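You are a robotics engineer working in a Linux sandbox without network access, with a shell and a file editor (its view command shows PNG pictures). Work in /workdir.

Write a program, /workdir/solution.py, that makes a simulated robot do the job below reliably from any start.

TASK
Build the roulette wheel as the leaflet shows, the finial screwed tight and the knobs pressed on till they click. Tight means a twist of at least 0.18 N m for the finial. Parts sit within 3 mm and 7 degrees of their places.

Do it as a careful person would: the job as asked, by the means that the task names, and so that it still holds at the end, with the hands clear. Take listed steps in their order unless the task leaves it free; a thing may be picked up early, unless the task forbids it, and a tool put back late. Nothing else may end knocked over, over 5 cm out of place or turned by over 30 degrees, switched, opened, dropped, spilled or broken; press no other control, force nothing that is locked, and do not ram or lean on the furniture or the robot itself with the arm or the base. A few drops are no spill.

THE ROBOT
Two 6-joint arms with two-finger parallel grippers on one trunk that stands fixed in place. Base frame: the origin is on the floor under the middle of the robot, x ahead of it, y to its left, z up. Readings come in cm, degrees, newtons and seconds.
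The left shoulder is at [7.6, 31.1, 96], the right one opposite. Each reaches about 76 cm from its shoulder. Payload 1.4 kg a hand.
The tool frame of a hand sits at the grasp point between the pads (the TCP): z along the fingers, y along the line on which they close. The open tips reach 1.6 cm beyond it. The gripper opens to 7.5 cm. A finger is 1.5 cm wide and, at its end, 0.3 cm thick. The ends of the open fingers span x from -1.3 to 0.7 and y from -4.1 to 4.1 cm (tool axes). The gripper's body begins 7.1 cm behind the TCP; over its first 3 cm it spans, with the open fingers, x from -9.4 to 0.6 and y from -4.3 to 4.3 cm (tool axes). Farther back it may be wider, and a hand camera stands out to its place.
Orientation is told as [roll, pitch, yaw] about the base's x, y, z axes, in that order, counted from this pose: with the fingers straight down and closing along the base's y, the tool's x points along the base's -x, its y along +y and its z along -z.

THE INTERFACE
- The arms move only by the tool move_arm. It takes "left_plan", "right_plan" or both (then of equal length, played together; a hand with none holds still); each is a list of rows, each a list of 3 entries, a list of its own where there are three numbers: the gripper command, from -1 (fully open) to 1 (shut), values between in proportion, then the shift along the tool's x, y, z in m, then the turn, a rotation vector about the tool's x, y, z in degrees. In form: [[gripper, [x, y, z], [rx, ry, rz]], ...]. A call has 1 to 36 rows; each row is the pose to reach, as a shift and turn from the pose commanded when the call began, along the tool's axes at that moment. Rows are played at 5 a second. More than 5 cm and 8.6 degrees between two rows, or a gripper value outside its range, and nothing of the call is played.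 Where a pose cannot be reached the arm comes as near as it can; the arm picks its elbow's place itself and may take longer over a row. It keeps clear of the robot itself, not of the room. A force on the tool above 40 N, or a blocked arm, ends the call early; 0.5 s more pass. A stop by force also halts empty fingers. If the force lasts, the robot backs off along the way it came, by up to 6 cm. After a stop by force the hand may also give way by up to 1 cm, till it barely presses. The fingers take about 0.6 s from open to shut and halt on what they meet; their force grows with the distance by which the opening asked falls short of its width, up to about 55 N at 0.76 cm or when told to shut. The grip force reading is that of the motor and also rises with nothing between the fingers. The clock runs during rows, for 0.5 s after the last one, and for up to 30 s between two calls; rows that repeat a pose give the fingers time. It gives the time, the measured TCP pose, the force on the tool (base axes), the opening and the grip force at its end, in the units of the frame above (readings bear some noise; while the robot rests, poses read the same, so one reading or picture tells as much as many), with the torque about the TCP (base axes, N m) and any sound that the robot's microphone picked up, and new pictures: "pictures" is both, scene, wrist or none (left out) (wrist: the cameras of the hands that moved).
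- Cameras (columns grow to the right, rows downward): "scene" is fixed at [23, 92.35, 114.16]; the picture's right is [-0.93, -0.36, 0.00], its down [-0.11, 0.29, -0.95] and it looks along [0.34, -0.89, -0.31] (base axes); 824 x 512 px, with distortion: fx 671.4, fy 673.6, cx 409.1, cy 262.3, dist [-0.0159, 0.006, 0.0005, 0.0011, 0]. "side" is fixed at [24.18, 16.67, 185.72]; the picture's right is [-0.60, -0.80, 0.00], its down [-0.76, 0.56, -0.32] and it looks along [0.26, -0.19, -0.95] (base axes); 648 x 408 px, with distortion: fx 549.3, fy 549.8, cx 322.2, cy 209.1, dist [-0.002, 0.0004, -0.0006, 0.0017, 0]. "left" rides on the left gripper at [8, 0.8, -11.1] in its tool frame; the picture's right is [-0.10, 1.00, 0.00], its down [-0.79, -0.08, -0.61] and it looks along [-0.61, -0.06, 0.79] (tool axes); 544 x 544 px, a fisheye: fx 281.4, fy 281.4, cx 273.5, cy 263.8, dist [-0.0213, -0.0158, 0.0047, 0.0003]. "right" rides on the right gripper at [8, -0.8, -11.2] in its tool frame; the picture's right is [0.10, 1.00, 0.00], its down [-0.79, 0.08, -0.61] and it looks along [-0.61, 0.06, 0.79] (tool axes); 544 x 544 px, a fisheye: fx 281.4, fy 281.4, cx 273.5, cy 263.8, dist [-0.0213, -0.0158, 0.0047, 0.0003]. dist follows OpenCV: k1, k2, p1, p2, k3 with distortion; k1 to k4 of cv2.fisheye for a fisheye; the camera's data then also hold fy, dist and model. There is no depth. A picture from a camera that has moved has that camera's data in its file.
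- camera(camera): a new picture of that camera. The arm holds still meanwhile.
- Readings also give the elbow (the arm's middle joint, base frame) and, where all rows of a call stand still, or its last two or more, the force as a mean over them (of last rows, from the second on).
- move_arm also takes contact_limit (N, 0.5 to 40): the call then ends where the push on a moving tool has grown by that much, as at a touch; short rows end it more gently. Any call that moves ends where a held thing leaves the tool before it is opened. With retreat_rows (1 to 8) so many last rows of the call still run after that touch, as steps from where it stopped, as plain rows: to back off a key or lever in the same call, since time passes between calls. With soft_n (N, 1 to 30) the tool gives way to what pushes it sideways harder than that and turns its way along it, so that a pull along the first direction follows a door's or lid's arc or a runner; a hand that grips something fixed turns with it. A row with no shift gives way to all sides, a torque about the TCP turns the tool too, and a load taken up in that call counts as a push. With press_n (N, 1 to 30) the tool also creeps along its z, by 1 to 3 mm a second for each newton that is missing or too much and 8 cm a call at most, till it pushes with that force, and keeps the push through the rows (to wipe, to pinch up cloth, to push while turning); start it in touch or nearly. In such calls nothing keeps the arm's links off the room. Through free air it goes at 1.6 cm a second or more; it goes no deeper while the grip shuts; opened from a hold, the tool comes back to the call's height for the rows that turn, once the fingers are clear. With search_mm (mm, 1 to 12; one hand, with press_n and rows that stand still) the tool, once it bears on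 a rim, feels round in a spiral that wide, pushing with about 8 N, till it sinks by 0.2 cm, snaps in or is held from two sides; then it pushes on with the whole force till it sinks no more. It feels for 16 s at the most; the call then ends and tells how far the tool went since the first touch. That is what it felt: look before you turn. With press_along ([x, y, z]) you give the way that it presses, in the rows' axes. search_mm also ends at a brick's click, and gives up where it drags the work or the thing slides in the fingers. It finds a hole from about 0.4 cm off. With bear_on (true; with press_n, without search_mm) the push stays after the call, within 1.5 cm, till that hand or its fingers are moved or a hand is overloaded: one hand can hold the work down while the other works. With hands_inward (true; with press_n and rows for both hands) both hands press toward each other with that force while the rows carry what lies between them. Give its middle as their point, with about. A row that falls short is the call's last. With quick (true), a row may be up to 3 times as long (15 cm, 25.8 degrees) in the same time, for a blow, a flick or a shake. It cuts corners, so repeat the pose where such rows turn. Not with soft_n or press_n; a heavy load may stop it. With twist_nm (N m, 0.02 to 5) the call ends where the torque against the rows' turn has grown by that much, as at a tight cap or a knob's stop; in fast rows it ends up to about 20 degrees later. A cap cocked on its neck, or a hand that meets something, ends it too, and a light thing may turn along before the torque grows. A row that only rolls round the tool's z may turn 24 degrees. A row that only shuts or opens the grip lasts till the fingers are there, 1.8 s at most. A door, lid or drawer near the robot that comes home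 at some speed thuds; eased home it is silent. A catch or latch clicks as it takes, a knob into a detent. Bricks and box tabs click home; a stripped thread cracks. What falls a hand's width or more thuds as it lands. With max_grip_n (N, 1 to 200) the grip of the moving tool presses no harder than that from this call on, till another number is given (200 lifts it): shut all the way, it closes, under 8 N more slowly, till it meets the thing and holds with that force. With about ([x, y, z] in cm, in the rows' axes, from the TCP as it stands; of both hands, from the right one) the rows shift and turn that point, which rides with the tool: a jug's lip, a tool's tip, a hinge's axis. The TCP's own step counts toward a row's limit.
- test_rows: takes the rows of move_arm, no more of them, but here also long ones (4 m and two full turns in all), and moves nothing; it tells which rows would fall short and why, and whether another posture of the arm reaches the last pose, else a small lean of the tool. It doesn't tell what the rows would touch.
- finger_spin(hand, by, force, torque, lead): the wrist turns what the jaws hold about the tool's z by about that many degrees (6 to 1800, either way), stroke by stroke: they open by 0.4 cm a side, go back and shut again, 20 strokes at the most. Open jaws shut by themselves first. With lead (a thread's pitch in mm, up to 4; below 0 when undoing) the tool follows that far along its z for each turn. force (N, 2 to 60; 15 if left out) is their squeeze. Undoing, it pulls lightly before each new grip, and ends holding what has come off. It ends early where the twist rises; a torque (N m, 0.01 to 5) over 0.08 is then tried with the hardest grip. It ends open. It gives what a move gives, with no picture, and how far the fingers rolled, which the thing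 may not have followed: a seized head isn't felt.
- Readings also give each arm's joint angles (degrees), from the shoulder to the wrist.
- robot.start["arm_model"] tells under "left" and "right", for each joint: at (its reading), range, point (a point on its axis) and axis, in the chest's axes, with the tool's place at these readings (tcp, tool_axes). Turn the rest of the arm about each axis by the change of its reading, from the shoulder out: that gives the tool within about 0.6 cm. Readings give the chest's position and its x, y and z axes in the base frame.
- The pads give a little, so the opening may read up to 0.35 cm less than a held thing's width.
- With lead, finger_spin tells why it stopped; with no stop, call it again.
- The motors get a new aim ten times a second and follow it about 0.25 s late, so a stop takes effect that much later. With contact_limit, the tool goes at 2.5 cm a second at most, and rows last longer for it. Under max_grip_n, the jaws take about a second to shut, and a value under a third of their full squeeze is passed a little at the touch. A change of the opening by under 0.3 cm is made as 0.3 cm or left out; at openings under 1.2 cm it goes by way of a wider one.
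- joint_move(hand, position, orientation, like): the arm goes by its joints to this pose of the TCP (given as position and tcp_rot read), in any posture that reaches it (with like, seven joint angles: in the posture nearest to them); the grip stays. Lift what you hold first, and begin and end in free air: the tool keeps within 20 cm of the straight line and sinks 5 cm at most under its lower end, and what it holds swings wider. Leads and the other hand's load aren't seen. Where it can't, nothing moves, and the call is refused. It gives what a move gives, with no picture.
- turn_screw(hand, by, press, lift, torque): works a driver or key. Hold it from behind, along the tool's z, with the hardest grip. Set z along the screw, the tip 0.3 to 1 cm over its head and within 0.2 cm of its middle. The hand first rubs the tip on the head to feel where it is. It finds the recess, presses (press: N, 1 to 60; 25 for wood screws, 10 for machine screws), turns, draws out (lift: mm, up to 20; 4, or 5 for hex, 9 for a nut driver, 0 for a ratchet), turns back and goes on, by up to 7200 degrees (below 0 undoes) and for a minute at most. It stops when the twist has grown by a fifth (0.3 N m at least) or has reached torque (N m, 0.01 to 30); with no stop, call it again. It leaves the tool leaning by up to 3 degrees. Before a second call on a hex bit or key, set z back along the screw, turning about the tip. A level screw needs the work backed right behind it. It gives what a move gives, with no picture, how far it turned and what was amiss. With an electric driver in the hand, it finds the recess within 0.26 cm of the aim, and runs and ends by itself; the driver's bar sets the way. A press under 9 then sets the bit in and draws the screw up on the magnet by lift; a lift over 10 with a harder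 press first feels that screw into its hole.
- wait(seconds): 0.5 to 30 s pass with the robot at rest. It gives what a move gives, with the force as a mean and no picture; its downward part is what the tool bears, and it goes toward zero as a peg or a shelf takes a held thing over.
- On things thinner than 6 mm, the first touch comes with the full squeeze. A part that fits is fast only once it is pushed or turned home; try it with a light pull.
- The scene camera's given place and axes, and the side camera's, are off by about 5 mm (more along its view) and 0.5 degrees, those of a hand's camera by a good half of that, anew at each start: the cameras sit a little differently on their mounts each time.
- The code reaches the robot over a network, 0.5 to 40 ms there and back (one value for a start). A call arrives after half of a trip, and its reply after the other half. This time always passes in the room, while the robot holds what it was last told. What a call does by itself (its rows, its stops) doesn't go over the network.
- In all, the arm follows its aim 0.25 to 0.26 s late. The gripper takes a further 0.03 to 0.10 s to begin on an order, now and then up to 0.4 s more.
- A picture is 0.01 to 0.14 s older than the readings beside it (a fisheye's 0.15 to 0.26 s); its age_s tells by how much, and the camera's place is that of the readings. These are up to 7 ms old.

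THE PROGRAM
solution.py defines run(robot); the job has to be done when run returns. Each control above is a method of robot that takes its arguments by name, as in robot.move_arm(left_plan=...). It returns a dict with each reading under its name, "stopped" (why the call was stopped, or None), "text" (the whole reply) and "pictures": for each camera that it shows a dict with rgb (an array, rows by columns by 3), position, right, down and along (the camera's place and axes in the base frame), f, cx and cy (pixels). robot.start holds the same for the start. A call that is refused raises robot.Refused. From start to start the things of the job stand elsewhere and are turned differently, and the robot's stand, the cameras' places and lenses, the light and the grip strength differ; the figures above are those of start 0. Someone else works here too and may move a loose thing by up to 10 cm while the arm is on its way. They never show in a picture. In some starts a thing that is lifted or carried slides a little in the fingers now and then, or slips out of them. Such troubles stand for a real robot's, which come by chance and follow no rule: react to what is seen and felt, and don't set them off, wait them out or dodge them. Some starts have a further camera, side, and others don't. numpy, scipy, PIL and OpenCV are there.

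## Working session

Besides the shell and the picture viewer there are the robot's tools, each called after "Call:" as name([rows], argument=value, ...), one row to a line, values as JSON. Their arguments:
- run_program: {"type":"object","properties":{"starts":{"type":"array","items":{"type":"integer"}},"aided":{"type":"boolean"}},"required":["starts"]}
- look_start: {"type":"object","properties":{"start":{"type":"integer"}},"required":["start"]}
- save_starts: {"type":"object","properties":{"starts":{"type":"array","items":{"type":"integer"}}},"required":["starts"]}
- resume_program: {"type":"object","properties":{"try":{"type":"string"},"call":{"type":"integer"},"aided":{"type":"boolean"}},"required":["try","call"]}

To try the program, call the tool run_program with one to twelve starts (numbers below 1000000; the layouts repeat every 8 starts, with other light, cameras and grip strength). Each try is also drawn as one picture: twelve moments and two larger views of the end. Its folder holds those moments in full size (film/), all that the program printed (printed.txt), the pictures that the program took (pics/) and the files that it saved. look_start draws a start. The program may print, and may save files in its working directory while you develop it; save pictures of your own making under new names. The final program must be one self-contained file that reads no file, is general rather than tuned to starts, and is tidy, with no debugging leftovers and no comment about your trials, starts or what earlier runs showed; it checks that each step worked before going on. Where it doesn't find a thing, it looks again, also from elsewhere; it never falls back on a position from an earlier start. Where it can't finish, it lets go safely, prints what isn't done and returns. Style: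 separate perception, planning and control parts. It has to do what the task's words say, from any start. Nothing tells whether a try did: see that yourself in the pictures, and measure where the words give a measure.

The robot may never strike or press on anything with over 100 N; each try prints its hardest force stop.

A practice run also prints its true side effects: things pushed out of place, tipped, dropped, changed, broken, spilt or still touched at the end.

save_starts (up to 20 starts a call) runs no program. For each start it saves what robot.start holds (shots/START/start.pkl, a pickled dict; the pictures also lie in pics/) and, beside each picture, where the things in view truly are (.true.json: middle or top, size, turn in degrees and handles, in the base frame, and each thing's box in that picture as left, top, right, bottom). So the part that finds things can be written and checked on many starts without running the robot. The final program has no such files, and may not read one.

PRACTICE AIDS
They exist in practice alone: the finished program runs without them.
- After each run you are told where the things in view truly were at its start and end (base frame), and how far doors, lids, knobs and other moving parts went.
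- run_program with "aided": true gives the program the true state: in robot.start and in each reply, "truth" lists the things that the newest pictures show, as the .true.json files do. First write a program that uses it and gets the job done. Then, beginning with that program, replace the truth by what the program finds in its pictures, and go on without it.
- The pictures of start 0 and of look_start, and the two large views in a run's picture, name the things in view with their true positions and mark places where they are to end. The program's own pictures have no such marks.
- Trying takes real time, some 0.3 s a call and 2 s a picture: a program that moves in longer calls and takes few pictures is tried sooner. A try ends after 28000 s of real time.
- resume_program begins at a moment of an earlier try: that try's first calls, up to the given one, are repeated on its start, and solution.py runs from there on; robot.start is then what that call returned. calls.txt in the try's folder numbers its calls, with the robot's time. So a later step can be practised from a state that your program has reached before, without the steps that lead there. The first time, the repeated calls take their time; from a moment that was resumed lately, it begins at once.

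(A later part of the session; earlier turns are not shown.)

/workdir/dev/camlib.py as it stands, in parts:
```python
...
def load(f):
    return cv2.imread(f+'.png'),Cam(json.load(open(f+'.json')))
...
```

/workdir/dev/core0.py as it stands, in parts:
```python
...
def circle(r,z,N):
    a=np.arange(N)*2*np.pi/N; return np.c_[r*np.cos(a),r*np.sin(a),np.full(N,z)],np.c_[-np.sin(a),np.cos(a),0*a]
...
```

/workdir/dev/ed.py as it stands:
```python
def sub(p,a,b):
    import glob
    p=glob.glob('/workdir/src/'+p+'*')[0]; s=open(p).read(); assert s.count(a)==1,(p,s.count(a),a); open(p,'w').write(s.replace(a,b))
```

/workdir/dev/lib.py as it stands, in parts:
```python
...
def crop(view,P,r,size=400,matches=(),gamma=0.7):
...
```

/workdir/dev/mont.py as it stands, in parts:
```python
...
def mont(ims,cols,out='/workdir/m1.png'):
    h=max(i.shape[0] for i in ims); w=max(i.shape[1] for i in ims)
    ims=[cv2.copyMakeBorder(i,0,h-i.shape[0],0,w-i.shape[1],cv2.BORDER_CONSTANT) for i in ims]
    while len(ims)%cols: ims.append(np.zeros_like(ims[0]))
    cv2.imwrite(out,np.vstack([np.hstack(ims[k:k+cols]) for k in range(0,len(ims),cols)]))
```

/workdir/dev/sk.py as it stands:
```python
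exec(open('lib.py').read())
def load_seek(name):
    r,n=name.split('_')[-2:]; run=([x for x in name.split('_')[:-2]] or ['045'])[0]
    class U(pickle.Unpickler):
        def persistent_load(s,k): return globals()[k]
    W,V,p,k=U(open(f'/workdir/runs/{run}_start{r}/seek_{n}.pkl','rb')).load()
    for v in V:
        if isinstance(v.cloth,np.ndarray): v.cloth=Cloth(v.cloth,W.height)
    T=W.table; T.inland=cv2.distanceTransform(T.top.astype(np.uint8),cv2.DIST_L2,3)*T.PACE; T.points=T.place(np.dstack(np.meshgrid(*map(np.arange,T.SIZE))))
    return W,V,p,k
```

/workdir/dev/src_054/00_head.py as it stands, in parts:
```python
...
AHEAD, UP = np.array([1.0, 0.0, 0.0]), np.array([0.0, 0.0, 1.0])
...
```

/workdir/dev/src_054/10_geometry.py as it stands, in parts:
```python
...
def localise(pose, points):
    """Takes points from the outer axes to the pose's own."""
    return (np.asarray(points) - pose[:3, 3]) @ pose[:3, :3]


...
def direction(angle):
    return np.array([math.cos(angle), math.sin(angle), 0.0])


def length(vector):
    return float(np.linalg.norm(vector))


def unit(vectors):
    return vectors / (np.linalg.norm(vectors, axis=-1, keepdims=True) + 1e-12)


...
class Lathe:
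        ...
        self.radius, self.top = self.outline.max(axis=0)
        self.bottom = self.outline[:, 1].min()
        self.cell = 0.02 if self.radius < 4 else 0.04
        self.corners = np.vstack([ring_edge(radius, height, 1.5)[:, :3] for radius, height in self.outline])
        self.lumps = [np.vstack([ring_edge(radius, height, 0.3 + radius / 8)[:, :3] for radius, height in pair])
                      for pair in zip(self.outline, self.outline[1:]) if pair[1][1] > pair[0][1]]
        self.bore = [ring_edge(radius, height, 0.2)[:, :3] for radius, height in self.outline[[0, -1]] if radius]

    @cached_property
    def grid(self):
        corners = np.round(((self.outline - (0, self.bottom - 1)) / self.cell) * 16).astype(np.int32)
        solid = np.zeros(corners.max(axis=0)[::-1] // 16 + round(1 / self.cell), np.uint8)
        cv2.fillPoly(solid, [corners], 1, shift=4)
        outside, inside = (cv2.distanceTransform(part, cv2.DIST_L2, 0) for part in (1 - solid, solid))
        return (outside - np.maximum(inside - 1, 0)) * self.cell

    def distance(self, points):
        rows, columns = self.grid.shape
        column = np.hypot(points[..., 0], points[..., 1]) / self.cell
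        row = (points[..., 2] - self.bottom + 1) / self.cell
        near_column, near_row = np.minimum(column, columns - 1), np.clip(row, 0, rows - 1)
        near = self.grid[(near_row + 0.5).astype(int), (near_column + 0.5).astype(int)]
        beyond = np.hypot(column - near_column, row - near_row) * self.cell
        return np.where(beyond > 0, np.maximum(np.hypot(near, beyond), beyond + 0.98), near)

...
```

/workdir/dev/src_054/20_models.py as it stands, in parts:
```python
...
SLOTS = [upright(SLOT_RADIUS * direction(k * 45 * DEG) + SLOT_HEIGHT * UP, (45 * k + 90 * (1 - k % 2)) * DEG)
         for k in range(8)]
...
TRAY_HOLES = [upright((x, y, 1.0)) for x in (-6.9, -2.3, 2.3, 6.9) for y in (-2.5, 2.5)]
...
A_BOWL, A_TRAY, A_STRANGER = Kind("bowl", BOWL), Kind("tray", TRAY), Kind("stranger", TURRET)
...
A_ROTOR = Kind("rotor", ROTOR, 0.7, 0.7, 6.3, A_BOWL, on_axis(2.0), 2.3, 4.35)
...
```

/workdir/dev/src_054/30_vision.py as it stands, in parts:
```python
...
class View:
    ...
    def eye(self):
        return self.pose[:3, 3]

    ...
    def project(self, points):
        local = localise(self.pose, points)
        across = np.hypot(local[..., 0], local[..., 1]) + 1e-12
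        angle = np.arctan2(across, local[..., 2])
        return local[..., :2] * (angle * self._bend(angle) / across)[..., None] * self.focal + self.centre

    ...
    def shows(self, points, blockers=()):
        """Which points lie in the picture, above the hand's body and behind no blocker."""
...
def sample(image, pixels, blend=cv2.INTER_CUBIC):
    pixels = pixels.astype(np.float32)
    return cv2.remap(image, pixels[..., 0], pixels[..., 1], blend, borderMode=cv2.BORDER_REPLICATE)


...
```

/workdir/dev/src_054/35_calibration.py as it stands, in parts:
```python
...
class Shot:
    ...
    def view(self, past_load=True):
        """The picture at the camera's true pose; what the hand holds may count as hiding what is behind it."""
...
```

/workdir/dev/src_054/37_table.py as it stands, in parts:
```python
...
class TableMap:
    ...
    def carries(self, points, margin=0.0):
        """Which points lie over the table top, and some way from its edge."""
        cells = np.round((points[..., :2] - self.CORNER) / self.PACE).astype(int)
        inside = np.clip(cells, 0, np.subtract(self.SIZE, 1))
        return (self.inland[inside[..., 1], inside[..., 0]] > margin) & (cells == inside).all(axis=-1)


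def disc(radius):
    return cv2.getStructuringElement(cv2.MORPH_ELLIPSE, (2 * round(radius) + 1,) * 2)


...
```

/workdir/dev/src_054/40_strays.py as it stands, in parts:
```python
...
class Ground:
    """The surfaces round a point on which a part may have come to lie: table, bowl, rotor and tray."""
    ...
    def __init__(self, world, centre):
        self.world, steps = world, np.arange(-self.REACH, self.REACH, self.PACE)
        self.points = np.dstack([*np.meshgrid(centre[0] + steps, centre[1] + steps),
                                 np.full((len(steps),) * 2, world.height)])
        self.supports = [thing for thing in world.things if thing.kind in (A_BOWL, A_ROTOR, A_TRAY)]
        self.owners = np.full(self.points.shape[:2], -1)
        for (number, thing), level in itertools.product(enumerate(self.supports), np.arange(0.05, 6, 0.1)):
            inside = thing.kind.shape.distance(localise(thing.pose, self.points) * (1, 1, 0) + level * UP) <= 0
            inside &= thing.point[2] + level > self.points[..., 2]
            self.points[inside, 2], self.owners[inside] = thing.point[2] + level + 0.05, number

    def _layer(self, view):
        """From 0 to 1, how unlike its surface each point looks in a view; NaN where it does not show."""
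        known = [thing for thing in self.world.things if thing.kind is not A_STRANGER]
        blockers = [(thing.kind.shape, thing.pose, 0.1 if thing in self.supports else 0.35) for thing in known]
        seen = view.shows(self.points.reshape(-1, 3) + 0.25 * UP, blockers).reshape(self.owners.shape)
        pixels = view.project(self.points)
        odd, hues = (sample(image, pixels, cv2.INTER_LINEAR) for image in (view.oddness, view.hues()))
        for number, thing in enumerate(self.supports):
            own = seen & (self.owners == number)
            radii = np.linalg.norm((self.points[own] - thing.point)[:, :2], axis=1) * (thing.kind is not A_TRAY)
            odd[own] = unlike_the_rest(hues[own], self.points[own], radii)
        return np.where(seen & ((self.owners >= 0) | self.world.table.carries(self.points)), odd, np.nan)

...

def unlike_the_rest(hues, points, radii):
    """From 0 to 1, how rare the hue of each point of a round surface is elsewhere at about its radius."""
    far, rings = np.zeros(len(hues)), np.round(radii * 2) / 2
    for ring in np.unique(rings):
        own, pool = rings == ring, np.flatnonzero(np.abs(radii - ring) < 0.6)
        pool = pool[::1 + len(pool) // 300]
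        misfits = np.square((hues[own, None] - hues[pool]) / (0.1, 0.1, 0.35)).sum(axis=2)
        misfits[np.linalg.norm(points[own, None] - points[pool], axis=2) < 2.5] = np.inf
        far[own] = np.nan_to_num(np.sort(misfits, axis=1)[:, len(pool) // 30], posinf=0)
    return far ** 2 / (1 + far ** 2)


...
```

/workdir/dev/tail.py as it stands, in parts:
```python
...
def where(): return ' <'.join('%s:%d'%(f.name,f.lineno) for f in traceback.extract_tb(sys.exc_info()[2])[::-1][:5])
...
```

Call:
run_program(starts=[200,201,202,204], aided=true)

```text
start 200: the program ran to its end; ended at 791 s after 402 calls; force stops 0; side effects: none; picture: runs/055_start200/film.png
truly, at the start (base frame, cm): roulette bowl middle [59.9, 4.3, 76.8], turned -91.0 degrees; ball bearing middle [49.1, 28.6, 74.5], turned -85.0 degrees; roulette rotor middle [67.3, -22.5, 79.0], turned -92.0 degrees; turret middle [42.5, 28.5, 75.7], turned -119.0 degrees; handle cross middle [65.0, 27.5, 74.7], turned -45.0 degrees; ball deflector middle [48.8, -19.2, 76.0], turned -89.0 degrees; ball deflector middle [48.9, -23.8, 76.0], turned -89.0 degrees; ball deflector middle [48.9, -28.4, 76.0], turned -89.0 degrees; ball deflector middle [49.0, -33.0, 76.0], turned -89.0 degrees; ball deflector middle [53.8, -19.2, 76.0], turned -89.0 degrees; ball deflector middle [53.9, -23.8, 76.0], turned -89.0 degrees; ball deflector middle [53.9, -28.4, 76.0], turned -89.0 degrees; ball deflector middle [54.0, -33.0, 76.0], turned -89.0 degrees; finial middle [46.6, 34.2, 75.7], turned -92.0 degrees; handle knob middle [55.0, 36.3, 74.9], turned -78.0 degrees; handle knob middle [56.8, 44.2, 74.9], turned -95.0 degrees
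truly, at the end (base frame, cm): roulette bowl middle [59.9, 4.3, 76.8], turned -91.0 degrees; ball bearing middle [49.1, 28.6, 74.5], turned -85.0 degrees; roulette rotor middle [67.3, -22.5, 79.0], turned -92.0 degrees; turret middle [42.5, 28.5, 75.7], turned -119.0 degrees; handle cross middle [65.0, 27.5, 74.7], turned -45.0 degrees; ball deflector middle [59.7, -6.8, 78.0], turned 179.0 degrees; ball deflector middle [48.8, 4.5, 78.0], turned -92.0 degrees; ball deflector middle [41.7, -16.8, 74.6], turned 107.0 degrees; ball deflector middle [49.2, -31.1, 76.6], turned -78.0 degrees; ball deflector middle [50.9, -10.6, 74.6], turned 171.0 degrees; ball deflector middle [52.2, -12.2, 74.6], turned -97.0 degrees; ball deflector middle [54.2, -28.3, 76.2], turned -89.0 degrees; ball deflector middle [55.8, -14.1, 74.6], turned 46.0 degrees; finial middle [46.6, 34.2, 75.7], turned -92.0 degrees; handle knob middle [55.0, 36.3, 74.9], turned -78.0 degrees; handle knob middle [56.8, 44.2, 74.9], turned -95.0 degrees

start 201: the program ran to its end; ended at 773 s after 383 calls; force stops 0; side effects: none; picture: runs/055_start201/film.png
truly, at the start (base frame, cm): roulette bowl middle [47.4, 4.2, 76.8], turned -45.0 degrees; ball bearing middle [17.7, 12.0, 74.5], turned -66.0 degrees; roulette rotor middle [71.6, -11.0, 79.0], turned -41.0 degrees; turret middle [27.6, 14.7, 75.7], turned -43.0 degrees; handle cross middle [33.5, 22.9, 74.7], turned -23.0 degrees; ball deflector middle [53.6, -22.8, 76.0], turned -48.0 degrees; ball deflector middle [56.7, -26.2, 76.0], turned -48.0 degrees; ball deflector middle [59.8, -29.6, 76.0], turned -48.0 degrees; ball deflector middle [62.8, -33.0, 76.0], turned -48.0 degrees; ball deflector middle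 [57.3, -19.4, 76.0], turned -48.0 degrees; ball deflector middle [60.4, -22.9, 76.0], turned -48.0 degrees; ball deflector middle [63.5, -26.3, 76.0], turned -48.0 degrees; ball deflector middle [66.6, -29.7, 76.0], turned -48.0 degrees; finial middle [23.7, 7.0, 75.7], turned -18.0 degrees; handle knob middle [17.4, 20.2, 74.9], turned -43.0 degrees; handle knob middle [20.9, 18.1, 74.9], turned -16.0 degrees
truly, at the end (base frame, cm): roulette bowl middle [47.4, 4.2, 76.8], turned -45.0 degrees; ball bearing middle [17.7, 12.0, 74.5], turned -66.0 degrees; roulette rotor middle [71.6, -11.0, 79.0], turned -41.0 degrees; turret middle [27.6, 14.7, 75.7], turned -43.0 degrees; handle cross middle [33.5, 22.9, 74.7], turned -23.0 degrees; ball deflector middle [45.7, -9.9, 80.7], turned -47.0 degrees; ball deflector middle [57.5, -21.9, 76.6], turned -39.0 degrees; ball deflector middle [61.7, -15.3, 75.0], turned -30.0 degrees; ball deflector middle [47.3, 15.3, 78.0], turned 90.0 degrees; ball deflector middle [56.5, -19.6, 76.0], turned -48.0 degrees; ball deflector middle [46.7, 0.1, 75.6], turned -79.0 degrees; ball deflector middle [55.3, -3.7, 78.0], turned 45.0 degrees; ball deflector middle [63.2, -25.0, 76.6], turned -48.0 degrees; finial middle [23.7, 7.0, 75.7], turned -18.0 degrees; handle knob middle [17.4, 20.2, 74.9], turned -43.0 degrees; handle knob middle [20.9, 18.1, 74.9], turned -16.0 degrees

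start 202: the program ran to its end; ended at 767 s after 386 calls; force stops 0; side effects: none; picture: runs/055_start202/film.png
truly, at the start (base frame, cm): roulette bowl middle [34.1, -30.6, 76.8], turned -91.0 degrees; ball bearing middle [17.6, -7.4, 74.5], turned -86.0 degrees; roulette rotor middle [42.3, -59.8, 79.0], turned -89.0 degrees; turret middle [28.1, -7.8, 75.7], turned -94.0 degrees; handle cross middle [43.6, -6.9, 74.7], turned -18.0 degrees; ball deflector middle [22.8, -51.2, 76.0], turned -100.0 degrees; ball deflector middle [22.0, -55.7, 76.0], turned -100.0 degrees; ball deflector middle [21.2, -60.3, 76.0], turned -100.0 degrees; ball deflector middle [20.4, -64.8, 76.0], turned -100.0 degrees; ball deflector middle [27.7, -52.1, 76.0], turned -100.0 degrees; ball deflector middle [26.9, -56.6, 76.0], turned -100.0 degrees; ball deflector middle [26.1, -61.1, 76.0], turned -100.0 degrees; ball deflector middle [25.3, -65.7, 76.0], turned -100.0 degrees; finial middle [18.2, 0.9, 75.7], turned -86.0 degrees; handle knob middle [26.8, -12.2, 74.9], turned -75.0 degrees; handle knob middle [40.9, 8.2, 74.9], turned -94.0 degrees
truly, at the end (base frame, cm): roulette bowl middle [34.1, -30.6, 76.8], turned -91.0 degrees; ball bearing middle [17.6, -7.4, 74.5], turned -86.0 degrees; roulette rotor middle [42.3, -59.8, 79.0], turned -89.0 degrees; turret middle [28.1, -7.8, 75.7], turned -94.0 degrees; handle cross middle [43.6, -6.9, 74.7], turned -18.0 degrees; ball deflector middle [24.0, -47.6, 74.8], turned -33.0 degrees; ball deflector middle [45.3, -30.8, 78.0], turned -91.0 degrees; ball deflector middle [39.2, -45.5, 74.6], turned 176.0 degrees; ball deflector middle [23.0, -30.4, 78.0], turned 89.0 degrees; ball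 deflector middle [30.1, -41.2, 78.3], turned 51.0 degrees; ball deflector middle [26.9, -56.4, 76.0], turned -104.0 degrees; ball deflector middle [26.1, -60.9, 76.0], turned -103.0 degrees; ball deflector middle [33.3, -59.4, 76.2], turned -54.0 degrees; finial middle [18.2, 0.9, 75.7], turned -86.0 degrees; handle knob middle [26.8, -12.2, 74.9], turned -75.0 degrees; handle knob middle [40.9, 8.2, 74.9], turned -94.0 degrees

start 204: the program ran to its end; ended at 756 s after 383 calls; force stops 0; side effects: none; picture: runs/055_start204/film.png
truly, at the start (base frame, cm): roulette bowl middle [45.7, 2.4, 76.8], turned -46.0 degrees; ball bearing middle [22.5, 9.0, 74.5], turned -54.0 degrees; roulette rotor middle [72.7, -15.3, 79.0], turned -39.0 degrees; turret middle [26.4, 15.0, 75.7], turned -63.0 degrees; handle cross middle [33.6, 23.0, 74.7], turned 0.0 degrees; ball deflector middle [50.3, -26.1, 76.0], turned -41.0 degrees; ball deflector middle [53.8, -29.1, 76.0], turned -41.0 degrees; ball deflector middle [57.3, -32.1, 76.0], turned -41.0 degrees; ball deflector middle [60.7, -35.1, 76.0], turned -41.0 degrees; ball deflector middle [53.6, -22.3, 76.0], turned -41.0 degrees; ball deflector middle [57.0, -25.3, 76.0], turned -41.0 degrees; ball deflector middle [60.5, -28.3, 76.0], turned -41.0 degrees; ball deflector middle [64.0, -31.3, 76.0], turned -41.0 degrees; finial middle [18.4, 5.9, 75.7], turned -54.0 degrees; handle knob middle [18.1, 15.0, 74.9], turned -52.0 degrees; handle knob middle [24.1, 35.5, 74.9], turned -17.0 degrees
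truly, at the end (base frame, cm): roulette bowl middle [45.7, 2.4, 76.8], turned -46.0 degrees; ball bearing middle [22.5, 9.0, 74.5], turned -54.0 degrees; roulette rotor middle [72.7, -15.3, 79.0], turned -39.0 degrees; turret middle [26.4, 15.0, 75.7], turned -63.0 degrees; handle cross middle [33.6, 23.0, 74.7], turned 0.0 degrees; ball deflector middle [52.2, -18.9, 75.0], turned -9.0 degrees; ball deflector middle [37.7, -5.3, 78.0], turned -47.0 degrees; ball deflector middle [64.0, -21.6, 74.6], turned -19.0 degrees; ball deflector middle [56.8, 2.1, 78.0], turned -1.0 degrees; ball deflector middle [48.7, -13.9, 75.0], turned 40.0 degrees; ball deflector middle [55.2, -25.6, 76.6], turned -42.0 degrees; ball deflector middle [56.8, -10.9, 75.0], turned 21.0 degrees; ball deflector middle [63.2, -30.8, 76.2], turned -41.0 degrees; finial middle [18.4, 5.9, 75.7], turned -54.0 degrees; handle knob middle [18.1, 15.0, 74.9], turned -52.0 degrees; handle knob middle [24.1, 35.5, 74.9], turned -17.0 degrees
```

```bash
cd /workdir; grep -hE "STRAY|TROUBLE|Trace|Error" runs/055_*/notes.txt | sed -E "s/'name.*'centre'//; s/, 'box.*//" | cut -c1-190
```

```text
[132 175s] STRAY 132 7 [ 50.96 -11.69  75.14] {: [51.2, -10.6, 74.6], 'size': [2.6, 1.2, 2.0], 'yaw': -173.0, 'tilt': 90, 'foot_top_z': [74.0, 75.2]}
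[177 218s] STRAY 177 7 [ 53.26 -13.49  75.54] {: [53.5, -12.4, 75.0], 'size': [2.6, 1.2, 2.0], 'yaw': -89.0, 'tilt': 0, 'foot_top_z': [74.0, 75.9]}
[249 293s] STRAY 249 7 [ 49.54 -32.1   77.14] {: [49.7, -31.1, 76.6], 'size': [2.6, 1.2, 2.0], 'yaw': -77.0, 'tilt': 0, 'foot_top_z': [75.6, 77.5]}
[303 342s] STRAY 303 7 [ 55.64 -15.1   75.14] {: [55.8, -14.1, 74.6], 'size': [2.6, 1.2, 2.0], 'yaw': 46.0, 'tilt': 90, 'foot_top_z': [74.0, 75.2]}
[348 381s] STRAY 348 7 [ 54.14 -29.3   76.74] {: [54.3, -28.3, 76.2], 'size': [2.6, 1.2, 2.0], 'yaw': -89.0, 'tilt': 90, 'foot_top_z': [75.6, 76.8]}
[393 420s] STRAY 393 7 [ 41.54 -17.8   75.14] {: [41.7, -16.8, 74.6], 'size': [2.6, 1.2, 2.0], 'yaw': 107.0, 'tilt': 90, 'foot_top_z': [74.0, 75.2]}
[124 177s] STRAY 124 4 [ 60.89 -14.79  75.57] {: [61.7, -15.3, 75.0], 'size': [2.6, 1.2, 2.0], 'yaw': -30.0, 'tilt': 0, 'foot_top_z': [74.0, 75.9]}
[170 220s] STRAY 170 7 [ 57.49 -21.09  77.17] {: [58.3, -21.6, 76.6], 'size': [2.6, 1.2, 2.0], 'yaw': -33.0, 'tilt': 48, 'foot_top_z': [75.0, 78.2]}
[238 294s] STRAY 238 7 [44.88 -9.75 81.27] {: [45.7, -9.9, 80.7], 'size': [2.6, 1.2, 2.0], 'yaw': -47.0, 'tilt': 0, 'foot_top_z': [79.7, 81.6]}
[280 334s] STRAY 280 6 [ 56.08 -19.25  76.57] {: [56.9, -19.4, 76.0], 'size': [2.6, 1.2, 2.0], 'yaw': -48.0, 'tilt': 0, 'foot_top_z': [75.0, 76.9]}
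[328 379s] STRAY 328 7 [45.88  0.25 76.17] {: [46.7, 0.1, 75.6], 'size': [2.6, 1.2, 2.0], 'yaw': -79.0, 'tilt': 90, 'foot_top_z': [75.0, 76.2]}
[374 423s] STRAY 374 6 [ 62.38 -24.85  77.17] {: [63.2, -25.0, 76.6], 'size': [2.6, 1.2, 2.0], 'yaw': -48.0, 'tilt': 0, 'foot_top_z': [75.6, 77.5]}
[129 178s] STRAY 129 7 [ 39.43 -46.49  74.8 ] {: [39.2, -45.5, 74.6], 'size': [2.6, 1.2, 2.0], 'yaw': 176.0, 'tilt': 90, 'foot_top_z': [74.0, 75.2]}
[174 221s] STRAY 174 7 [ 33.53 -60.39  76.4 ] {: [33.3, -59.4, 76.2], 'size': [2.6, 1.2, 2.0], 'yaw': -54.0, 'tilt': 0, 'foot_top_z': [75.2, 77.2]}
[242 293s] STRAY 242 7 [ 26.56 -61.93  76.2 ] {: [26.2, -61.1, 76.0], 'size': [2.6, 1.2, 2.0], 'yaw': -104.0, 'tilt': 25, 'foot_top_z': [74.7, 77.3]}
[287 338s] STRAY 287 7 [ 24.36 -48.43  75.  ] {: [24.0, -47.6, 74.8], 'size': [2.6, 1.2, 2.0], 'yaw': -33.0, 'tilt': 150, 'foot_top_z': [73.7, 76.0]}
[332 380s] STRAY 332 7 [ 27.36 -57.23  76.2 ] {: [27.0, -56.4, 76.0], 'size': [2.6, 1.2, 2.0], 'yaw': -104.0, 'tilt': 26, 'foot_top_z': [74.7, 77.3]}
[377 424s] STRAY 377 7 [ 30.46 -42.03  78.5 ] {: [30.1, -41.2, 78.3], 'size': [2.6, 1.2, 2.0], 'yaw': 51.0, 'tilt': 68, 'foot_top_z': [77.2, 79.3]}
[133 184s] STRAY 133 6 [ 63.8  -21.06  75.19] {: [64.0, -21.6, 74.6], 'size': [2.6, 1.2, 2.0], 'yaw': -19.0, 'tilt': 90, 'foot_top_z': [74.0, 75.2]}
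[171 219s] STRAY 171 4 [ 63.9  -30.16  76.79] {: [64.1, -30.7, 76.2], 'size': [2.6, 1.2, 2.0], 'yaw': -43.0, 'tilt': 90, 'foot_top_z': [75.6, 76.8]}
[237 283s] STRAY 237 6 [ 55.58 -24.93  77.19] {: [55.8, -25.5, 76.6], 'size': [2.6, 1.2, 2.0], 'yaw': -43.0, 'tilt': 0, 'foot_top_z': [75.6, 77.5]}
[282 327s] STRAY 282 7 [ 56.58 -10.33  75.59] {: [56.8, -10.9, 75.0], 'size': [2.6, 1.2, 2.0], 'yaw': 21.0, 'tilt': 48, 'foot_top_z': [73.4, 76.6]}
[328 367s] STRAY 328 7 [ 51.98 -18.33  75.59] {: [52.2, -18.9, 75.0], 'size': [2.6, 1.2, 2.0], 'yaw': -9.0, 'tilt': 0, 'foot_top_z': [74.0, 75.9]}
[374 410s] STRAY 374 7 [ 48.48 -13.33  75.59] {: [48.7, -13.9, 75.0], 'size': [2.6, 1.2, 2.0], 'yaw': 40.0, 'tilt': 0, 'foot_top_z': [74.0, 75.9]}
```

```bash
cd /workdir/dev; cat > dd.py <<'EOF'
exec(open('sk.py').read())
def cases(which=None):
    for r in (200,201,202,204):
        for f in sorted(glob.glob(f'/workdir/runs/055_start{r}/truth_*.pkl'),key=lambda f:int(f.split('_')[-1][:-4])):
            n,m,off,D,new,known=pickle.load(open(f,'rb'))
            if which and not any(w in f'{r}_{n}' for w in which): continue
            yield f'{r}_{n}',f'055_{r}_{n}',f'055_{r}_{m}',np.array(new)+off,D[new],[np.array(c)+off for c in D if c!=new]
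EOF
cat > t31.py <<'EOF'
exec(open('dd.py').read())
ims=[]
for name,a,b,q,t,others in cases(sys.argv[1:]):
    W,V,p,k=load_seek(b)
    for v in (V+V)[:3]:
        im=crop(v,q,3.2,200); cv2.putText(im,'%s t%d %.0f'%(name,t['tilt'],length(v.eye-q)),(2,12),0,.4,(255,255,255)); ims.append(im)
mont(ims,9)
EOF
python t31.py
```

```text
(no output)
```

View /workdir/m1.png

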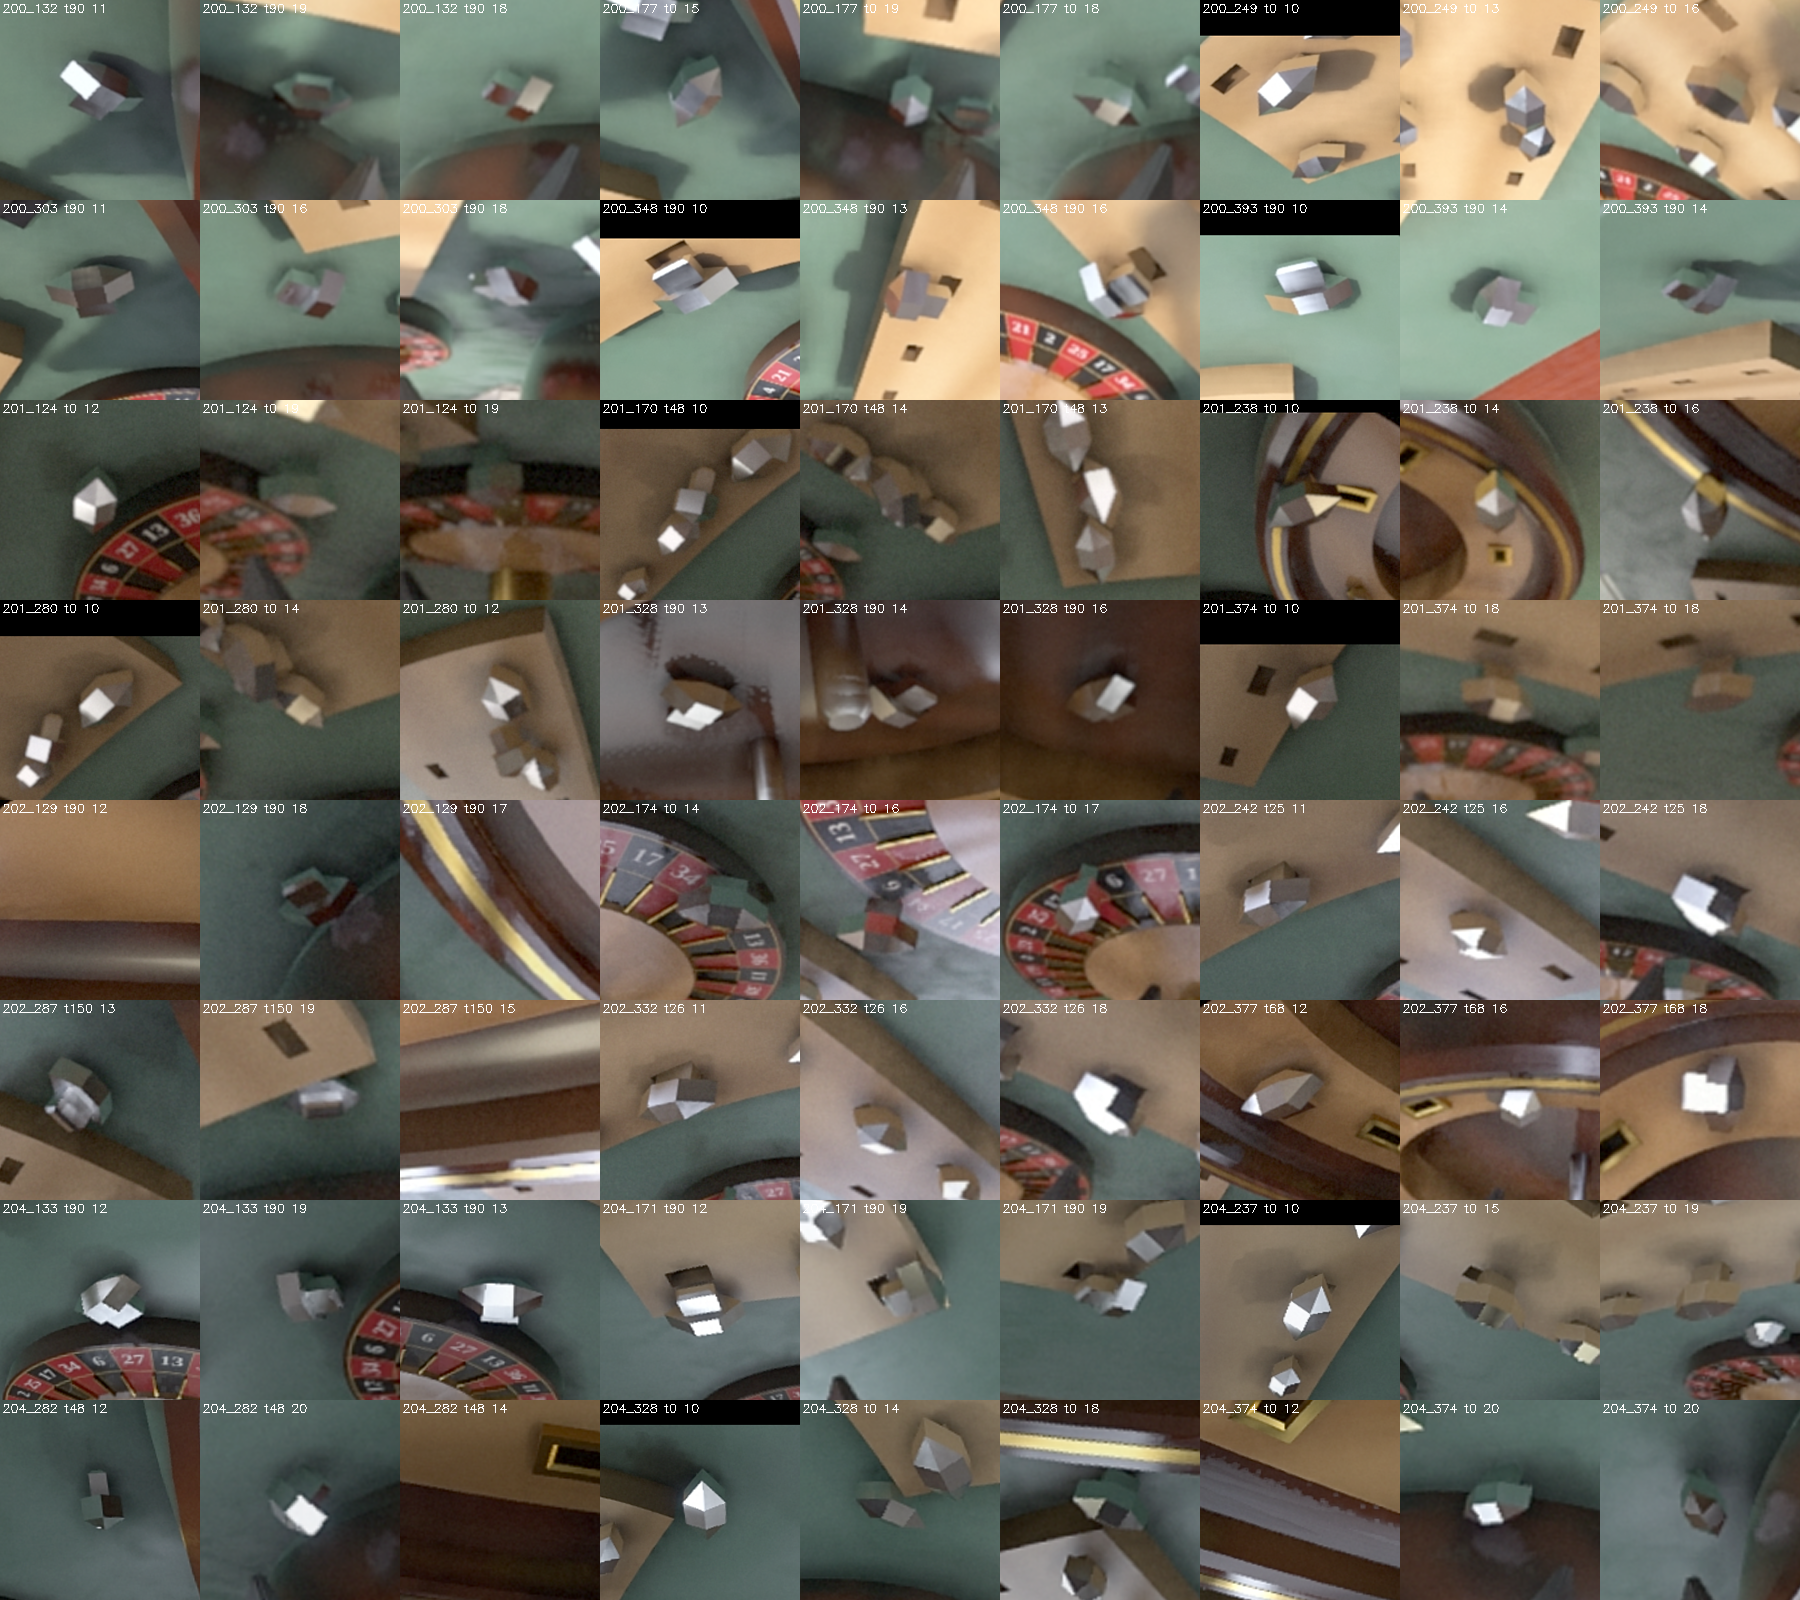

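```bash
cd /workdir/dev; cat > t32.py <<'EOF'
exec(open('dd.py').read())
note=lambda *a,**k:0
def corners(view):
    tones,level=view.tones
    a,d=(cv2.Sobel(tones,cv2.CV_32F,*o,scale=1/8)/level[...,None] for o in ((1,0),(0,1)))
    xx,yy,xy=(cv2.GaussianBlur((u*v).sum(2),(0,0),4) for u,v in ((a,a),(d,d),(a,d)))
    return np.sqrt(np.maximum((xx+yy)/2-np.hypot((xx-yy)/2,xy),0))
rows=[]
for name,a,b,q,t,others in cases(sys.argv[1:]):
    W,V,p,k=load_seek(a); g=Ground(W,p); L=np.array([g._layer(v) for v in V]); seen=np.isfinite(L)
    w=np.array([((v.eye[2]-g.points[...,2])/np.linalg.norm(v.eye-g.points,axis=2))**4 for v in V])*seen
    hue=(np.nan_to_num(L)*w).sum(0)/(w.sum(0)+.1)
    cor=(np.array([sample(corners(v),v.project(g.points+0.7*UP),cv2.INTER_LINEAR) for v in V])*w).sum(0)/(w.sum(0)+.1)
    rgb=(np.array([sample(v.rgb,v.project(g.points)) for v in V])*(w**3)[...,None]).sum(0)/((w**3).sum(0)+1e-9)[...,None]
    ims=[(255*(rgb[:,:,::-1]/255.)**.7).astype(np.uint8)]+[cv2.cvtColor(np.clip(x*255,0,255).astype(np.uint8),cv2.COLOR_GRAY2BGR) for x in (hue,cor/0.06)]
    ims=[cv2.resize(i,None,fx=2,fy=2,interpolation=cv2.INTER_CUBIC) for i in ims]
    for i in ims: cv2.circle(i,tuple(((q[:2]-g.points[0,0,:2])*8).astype(int)),20,(0,0,255),1)
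    cv2.putText(ims[0],name,(2,12),0,.4,(255,255,255)); rows+=ims
mont(rows,6)
EOF
python t32.py 200_132 200_249 201_124 201_238 201_328 202_129 202_174 202_377 204_171 204_282
```

```text
(no output)
```

View /workdir/m1.png

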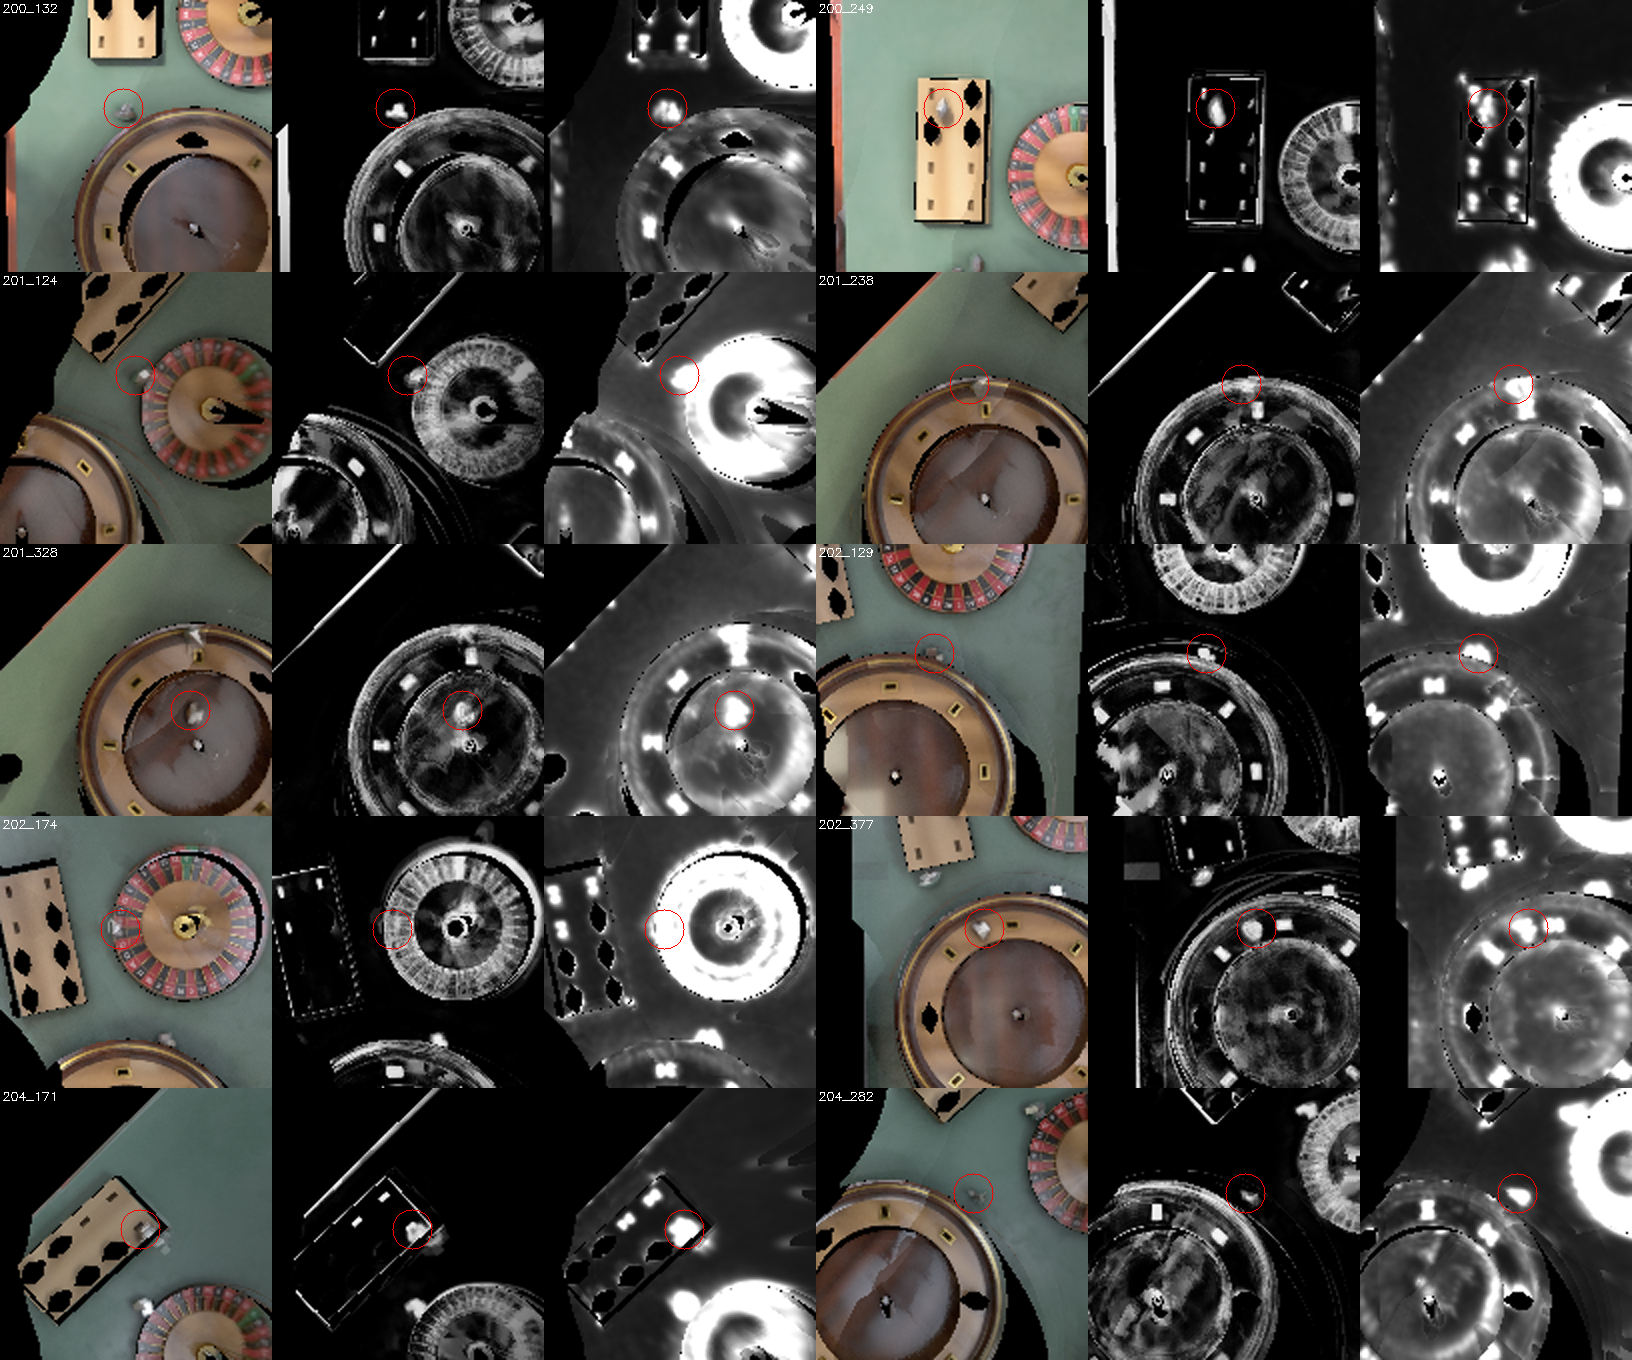

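```bash
cd /workdir; cat > dev/e_.py <<'EOF'
exec(open('/workdir/dev/ed.py').read())
sub('30','''    @cached_property
    def edge_maps(self):
        """For each orientation, from 0 to 255, how surely an edge with that normal passes by each pixel."""
        tones, level = self.tones
        across, down = (cv2.Sobel(tones, cv2.CV_32F, *order, scale=1 / 8) / level[..., None]
                        for order in ((1, 0), (0, 1)))
        uneven, skew = (across ** 2 - down ** 2).sum(axis=2), 2 * (across * down).sum(axis=2)
        uneven, skew = (cv2.GaussianBlur(part, (0, 0), 0.7) for part in (uneven, skew))
''','''    def structure(self, blur):
        """The squared slopes of the tones at each pixel: their sum, and two numbers that tell their direction."""
        tones, level = self.tones
        across, down = (cv2.Sobel(tones, cv2.CV_32F, *order, scale=1 / 8) / level[..., None]
                        for order in ((1, 0), (0, 1)))
        parts = across ** 2 + down ** 2, across ** 2 - down ** 2, 2 * across * down
        return cv2.GaussianBlur(np.dstack([part.sum(axis=2) for part in parts]), (0, 0), blur)

    @cached_property
    def edge_maps(self):
        """For each orientation, from 0 to 255, how surely an edge with that normal passes by each pixel."""
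        _, uneven, skew = cv2.split(self.structure(0.7))
''')
s=open('/workdir/src/40_strays.py').read()
a=s.index('    def _layer'); b=s.index('def unlike_the_rest')
s=s[:a]+'''        self.smooth = ~np.any([self._pattern(thing) for thing in self.supports], axis=0)

    def _pattern(self, thing):
        """The cells at which a surface has sharp corners of its own: slots, holes, pockets and the like."""
        local = localise(thing.pose, self.points)
        radii = np.hypot(local[..., 0], local[..., 1])
        if thing.kind is A_ROTOR:
            return (radii < 2.2) | (np.abs(radii - 7.4) < 2.3)
        places, reach = (SLOTS, (1.3, 0.95)) if thing.kind is A_BOWL else (TRAY_HOLES, (0.95, 0.65))
        marks = [(np.abs(localise(place, local)[..., :2]) < reach).all(axis=2) for place in places]
        return np.any(marks, axis=0) | (radii < 1.1) & (thing.kind is A_BOWL)

    def _layers(self, view):
        """For each cell: how much a view counts, how unlike its surface the hue is, and how sharp the corners are."""
        known = [thing for thing in self.world.things if thing.kind is not A_STRANGER]
        blockers = [(thing.kind.shape, thing.pose, 0.2 if thing in self.supports else 0.4) for thing in known]
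        seen = view.shows(self.points.reshape(-1, 3) + 0.35 * UP, blockers).reshape(self.owners.shape)
        seen &= (self.owners >= 0) | self.world.table.carries(self.points, 0.7)
        pixels = view.project(self.points + 0.35 * UP)
        odd, hues, slopes = (sample(image, pixels, cv2.INTER_LINEAR)
                             for image in (view.oddness, view.hues(), view.structure(1.5)))
        for number, thing in enumerate(self.supports):
            own = seen & (self.owners == number)
            radii = np.linalg.norm((self.points[own] - thing.point)[:, :2], axis=1) * (thing.kind is not A_TRAY)
            odd[own] = unlike_the_rest(hues[own], self.points[own], radii)
        total, uneven, skew = cv2.split(self.blurred(slopes * (seen & self.smooth)[..., None], 0.4))
        steepness = unit(view.eye - self.points)[..., 2] ** 4
        return seen * steepness * np.array([np.ones_like(odd), odd, np.sqrt(np.abs(total - np.hypot(uneven, skew)))])

    def blurred(self, cells, width):
        return cv2.GaussianBlur(cells, (0, 0), width / self.PACE)

    def spots(self, views):
        """The points at which the views agree that something unknown lies, the most marked first."""
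        weight, odd, corners = sum(map(self._layers, views)) + np.zeros((3, *self.owners.shape))
        odd, corners = odd / (weight + 0.15), corners / (weight + 0.15)
        self.odd, self.corners, self.weight = odd, corners, weight
        odd, corners = (np.maximum(self.blurred(cue, 0.45) - self.blurred(cue, 2.5), 0) for cue in (odd, corners))
        self.marked = marked = np.where(self.smooth, np.sqrt(20 * corners * (odd + 0.1)), 0.5 * odd)
        peaks = (marked >= cv2.dilate(marked, disc(2 / self.PACE))) & (marked > 0.12)
        note("marks", np.c_[self.points[peaks], marked[peaks]][np.argsort(-marked[peaks])][:5].round(2).tolist())
        return self.points[peaks][np.argsort(-marked[peaks])]


'''+s[b:]
s=s.replace('''level + 0.05, number

        self.smooth''','''level + 0.05, number
        self.smooth''')
open('/workdir/src/40_strays.py','w').write(s)
EOF
python dev/e_.py; cd dev; cat > t33.py <<'EOF'
exec(open('dd.py').read())
note=lambda *a,**k:0
rows=[]
for name,a,b,q,t,others in cases(sys.argv[1:]):
    W,V,p,k=load_seek(a); t0=time.time(); g=Ground(W,p); S=g.spots(V); val=lambda s:g.marked[tuple(np.round((s[:2]-g.points[0,0,:2])/g.PACE).astype(int)[::-1])]
    S=[s for s in S if length((s-q)[:2])<1.9 or all(length((s-o)[:2])>1.9 for o in others if all(length((o-x.point)[:2])>1.3 for x in W.things))]
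    r=[i for i,s in enumerate(S) if length((s-q)[:2])<1.9]
    print(name,'t%d'%t['tilt'],'rank',r[:1],'%.2f'%val(S[r[0]]) if r else '',(S[r[0]]-q) if r else '','false',[(round(float(val(s)),2),*s.round(1).tolist()) for i,s in enumerate(S) if i not in r][:2],'%.1fs'%(time.time()-t0))
    im=cv2.resize(cv2.cvtColor(np.clip(g.marked*400,0,255).astype(np.uint8),cv2.COLOR_GRAY2BGR),None,fx=2,fy=2,interpolation=cv2.INTER_CUBIC)
    cv2.circle(im,tuple(((q[:2]-g.points[0,0,:2])*8).astype(int)),20,(0,0,255),1); cv2.putText(im,name,(2,12),0,.4,(255,255,255)); rows.append(im)
mont(rows,6)
EOF
python t33.py
```

```text
200_132 t90 rank [0] 0.92 [ 0.33  0.22 -0.6 ] false [(0.51, 37.3, -1.5, 74.5), (0.5, 61.3, -5.2, 75.5)] 2.7s
200_177 t0 rank [0] 0.79 [ 0.5   0.56 -1.  ] false [(0.77, 37.0, -13.9, 74.5), (0.72, 69.5, -27.7, 76.2)] 1.9s
200_249 t0 rank [0] 0.99 [-0.2   0.21 -1.27] false [(0.69, 37.1, -11.9, 74.5), (0.61, 36.3, -42.6, 74.5)] 1.7s
200_303 t90 rank [0] 0.98 [-0.23 -0.06 -0.6 ] false [(0.93, 70.9, -20.9, 76.2), (0.52, 37.2, -5.4, 74.5)] 2.1s
200_348 t90 rank [0] 0.96 [-0.51  0.02 -0.86] false [(0.87, 69.6, -19.8, 76.2), (0.74, 36.6, -25.5, 74.5)] 2.3s
200_393 t90 rank []   false [(0.54, 37.2, 0.5, 74.5), (0.48, 61.0, -5.2, 75.6)] 2.7s
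201_124 t0 rank [0] 0.85 [ 0.61 -0.22 -1.  ] false [(0.63, 53.7, -4.3, 78.4), (0.62, 73.5, -14.3, 76.3)] 1.8s
201_170 t48 rank [5] 0.48 [ 0.46  0.18 -1.57] false [(0.84, 53.9, -4.4, 78.4), (0.79, 73.9, -14.2, 76.3)] 2.1s
201_238 t0 rank [0] 0.88 [ 0.29 -0.05 -1.26] false [(0.56, 54.4, 5.2, 75.4), (0.55, 56.4, -6.1, 80.0)] 1.7s
201_280 t0 rank [0] 0.75 [ 0.95 -0.62 -0.77] false [(0.56, 70.8, -6.1, 76.4), (0.44, 45.0, -5.9, 78.0)] 1.5s
201_328 t90 rank [0] 0.89 [ 0.16  0.4  -0.76] false [(0.47, 55.8, -7.1, 80.0), (0.44, 54.5, 5.1, 75.4)] 1.7s
201_374 t0 rank []   false [(0.66, 64.8, -24.8, 74.6), (0.62, 74.1, -12.1, 76.6)] 1.5s
202_129 t90 rank [0] 0.97 [-0.12  0.   -0.6 ] false [(0.65, 28.3, -26.5, 75.2), (0.35, 42.6, -43.2, 79.8)] 1.6s
202_174 t0 rank [19] 0.14 [ 0.21 -0.88 -0.8 ] false [(0.7, 41.2, -70.8, 74.2), (0.7, 46.2, -70.0, 74.2)] 1.6s
202_242 t25 rank [0] 0.63 [-0.6   0.01  0.21] false [(0.56, 41.5, -70.7, 74.2), (0.34, 42.2, -62.9, 76.6)] 1.5s
202_287 t150 rank [0] 1.19 [-0.86 -0.12 -0.8 ] false [(0.5, 41.3, -36.0, 75.3), (0.39, 33.5, -32.3, 75.3)] 1.8s
202_332 t26 rank [0] 0.49 [-0.67 -0.58  0.15] false [(0.49, 25.2, -39.6, 78.2), (0.43, 44.2, -62.6, 76.3)] 1.8s
202_377 t68 rank [0] 0.95 [-0.57 -0.05 -0.37] false [(0.57, 39.6, -37.8, 75.3), (0.35, 32.9, -31.8, 75.3)] 2.2s
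204_133 t90 rank [0] 1.16 [ 0.23  0.29 -0.6 ] false [(0.61, 56.5, -30.8, 76.0), (0.5, 73.5, -9.5, 76.3)] 1.5s
204_171 t90 rank [0] 0.95 [-0.04  0.5  -0.88] false [(0.54, 59.6, -33.9, 75.9), (0.47, 76.1, -15.9, 76.5)] 1.3s
204_237 t0 rank [1] 0.46 [ 1.69 -0.61 -1.22] false [(0.56, 72.8, -9.5, 76.3), (0.45, 59.5, -33.8, 76.0)] 1.9s
204_282 t48 rank [0] 0.85 [ 0.3   0.33 -1.  ] false [(0.65, 53.6, 3.2, 75.6), (0.45, 52.1, -19.3, 74.6)] 2.0s
204_328 t0 rank [0] 1.16 [ 0.49  0.31 -1.  ] false [(0.58, 58.7, -27.3, 76.0), (0.54, 45.0, 1.0, 75.6)] 1.6s
204_374 t0 rank [0] 1.13 [ 0.45  0.14 -1.  ] false [(0.59, 58.7, -27.2, 76.0), (0.52, 51.9, -27.9, 76.0)] 1.6s
```

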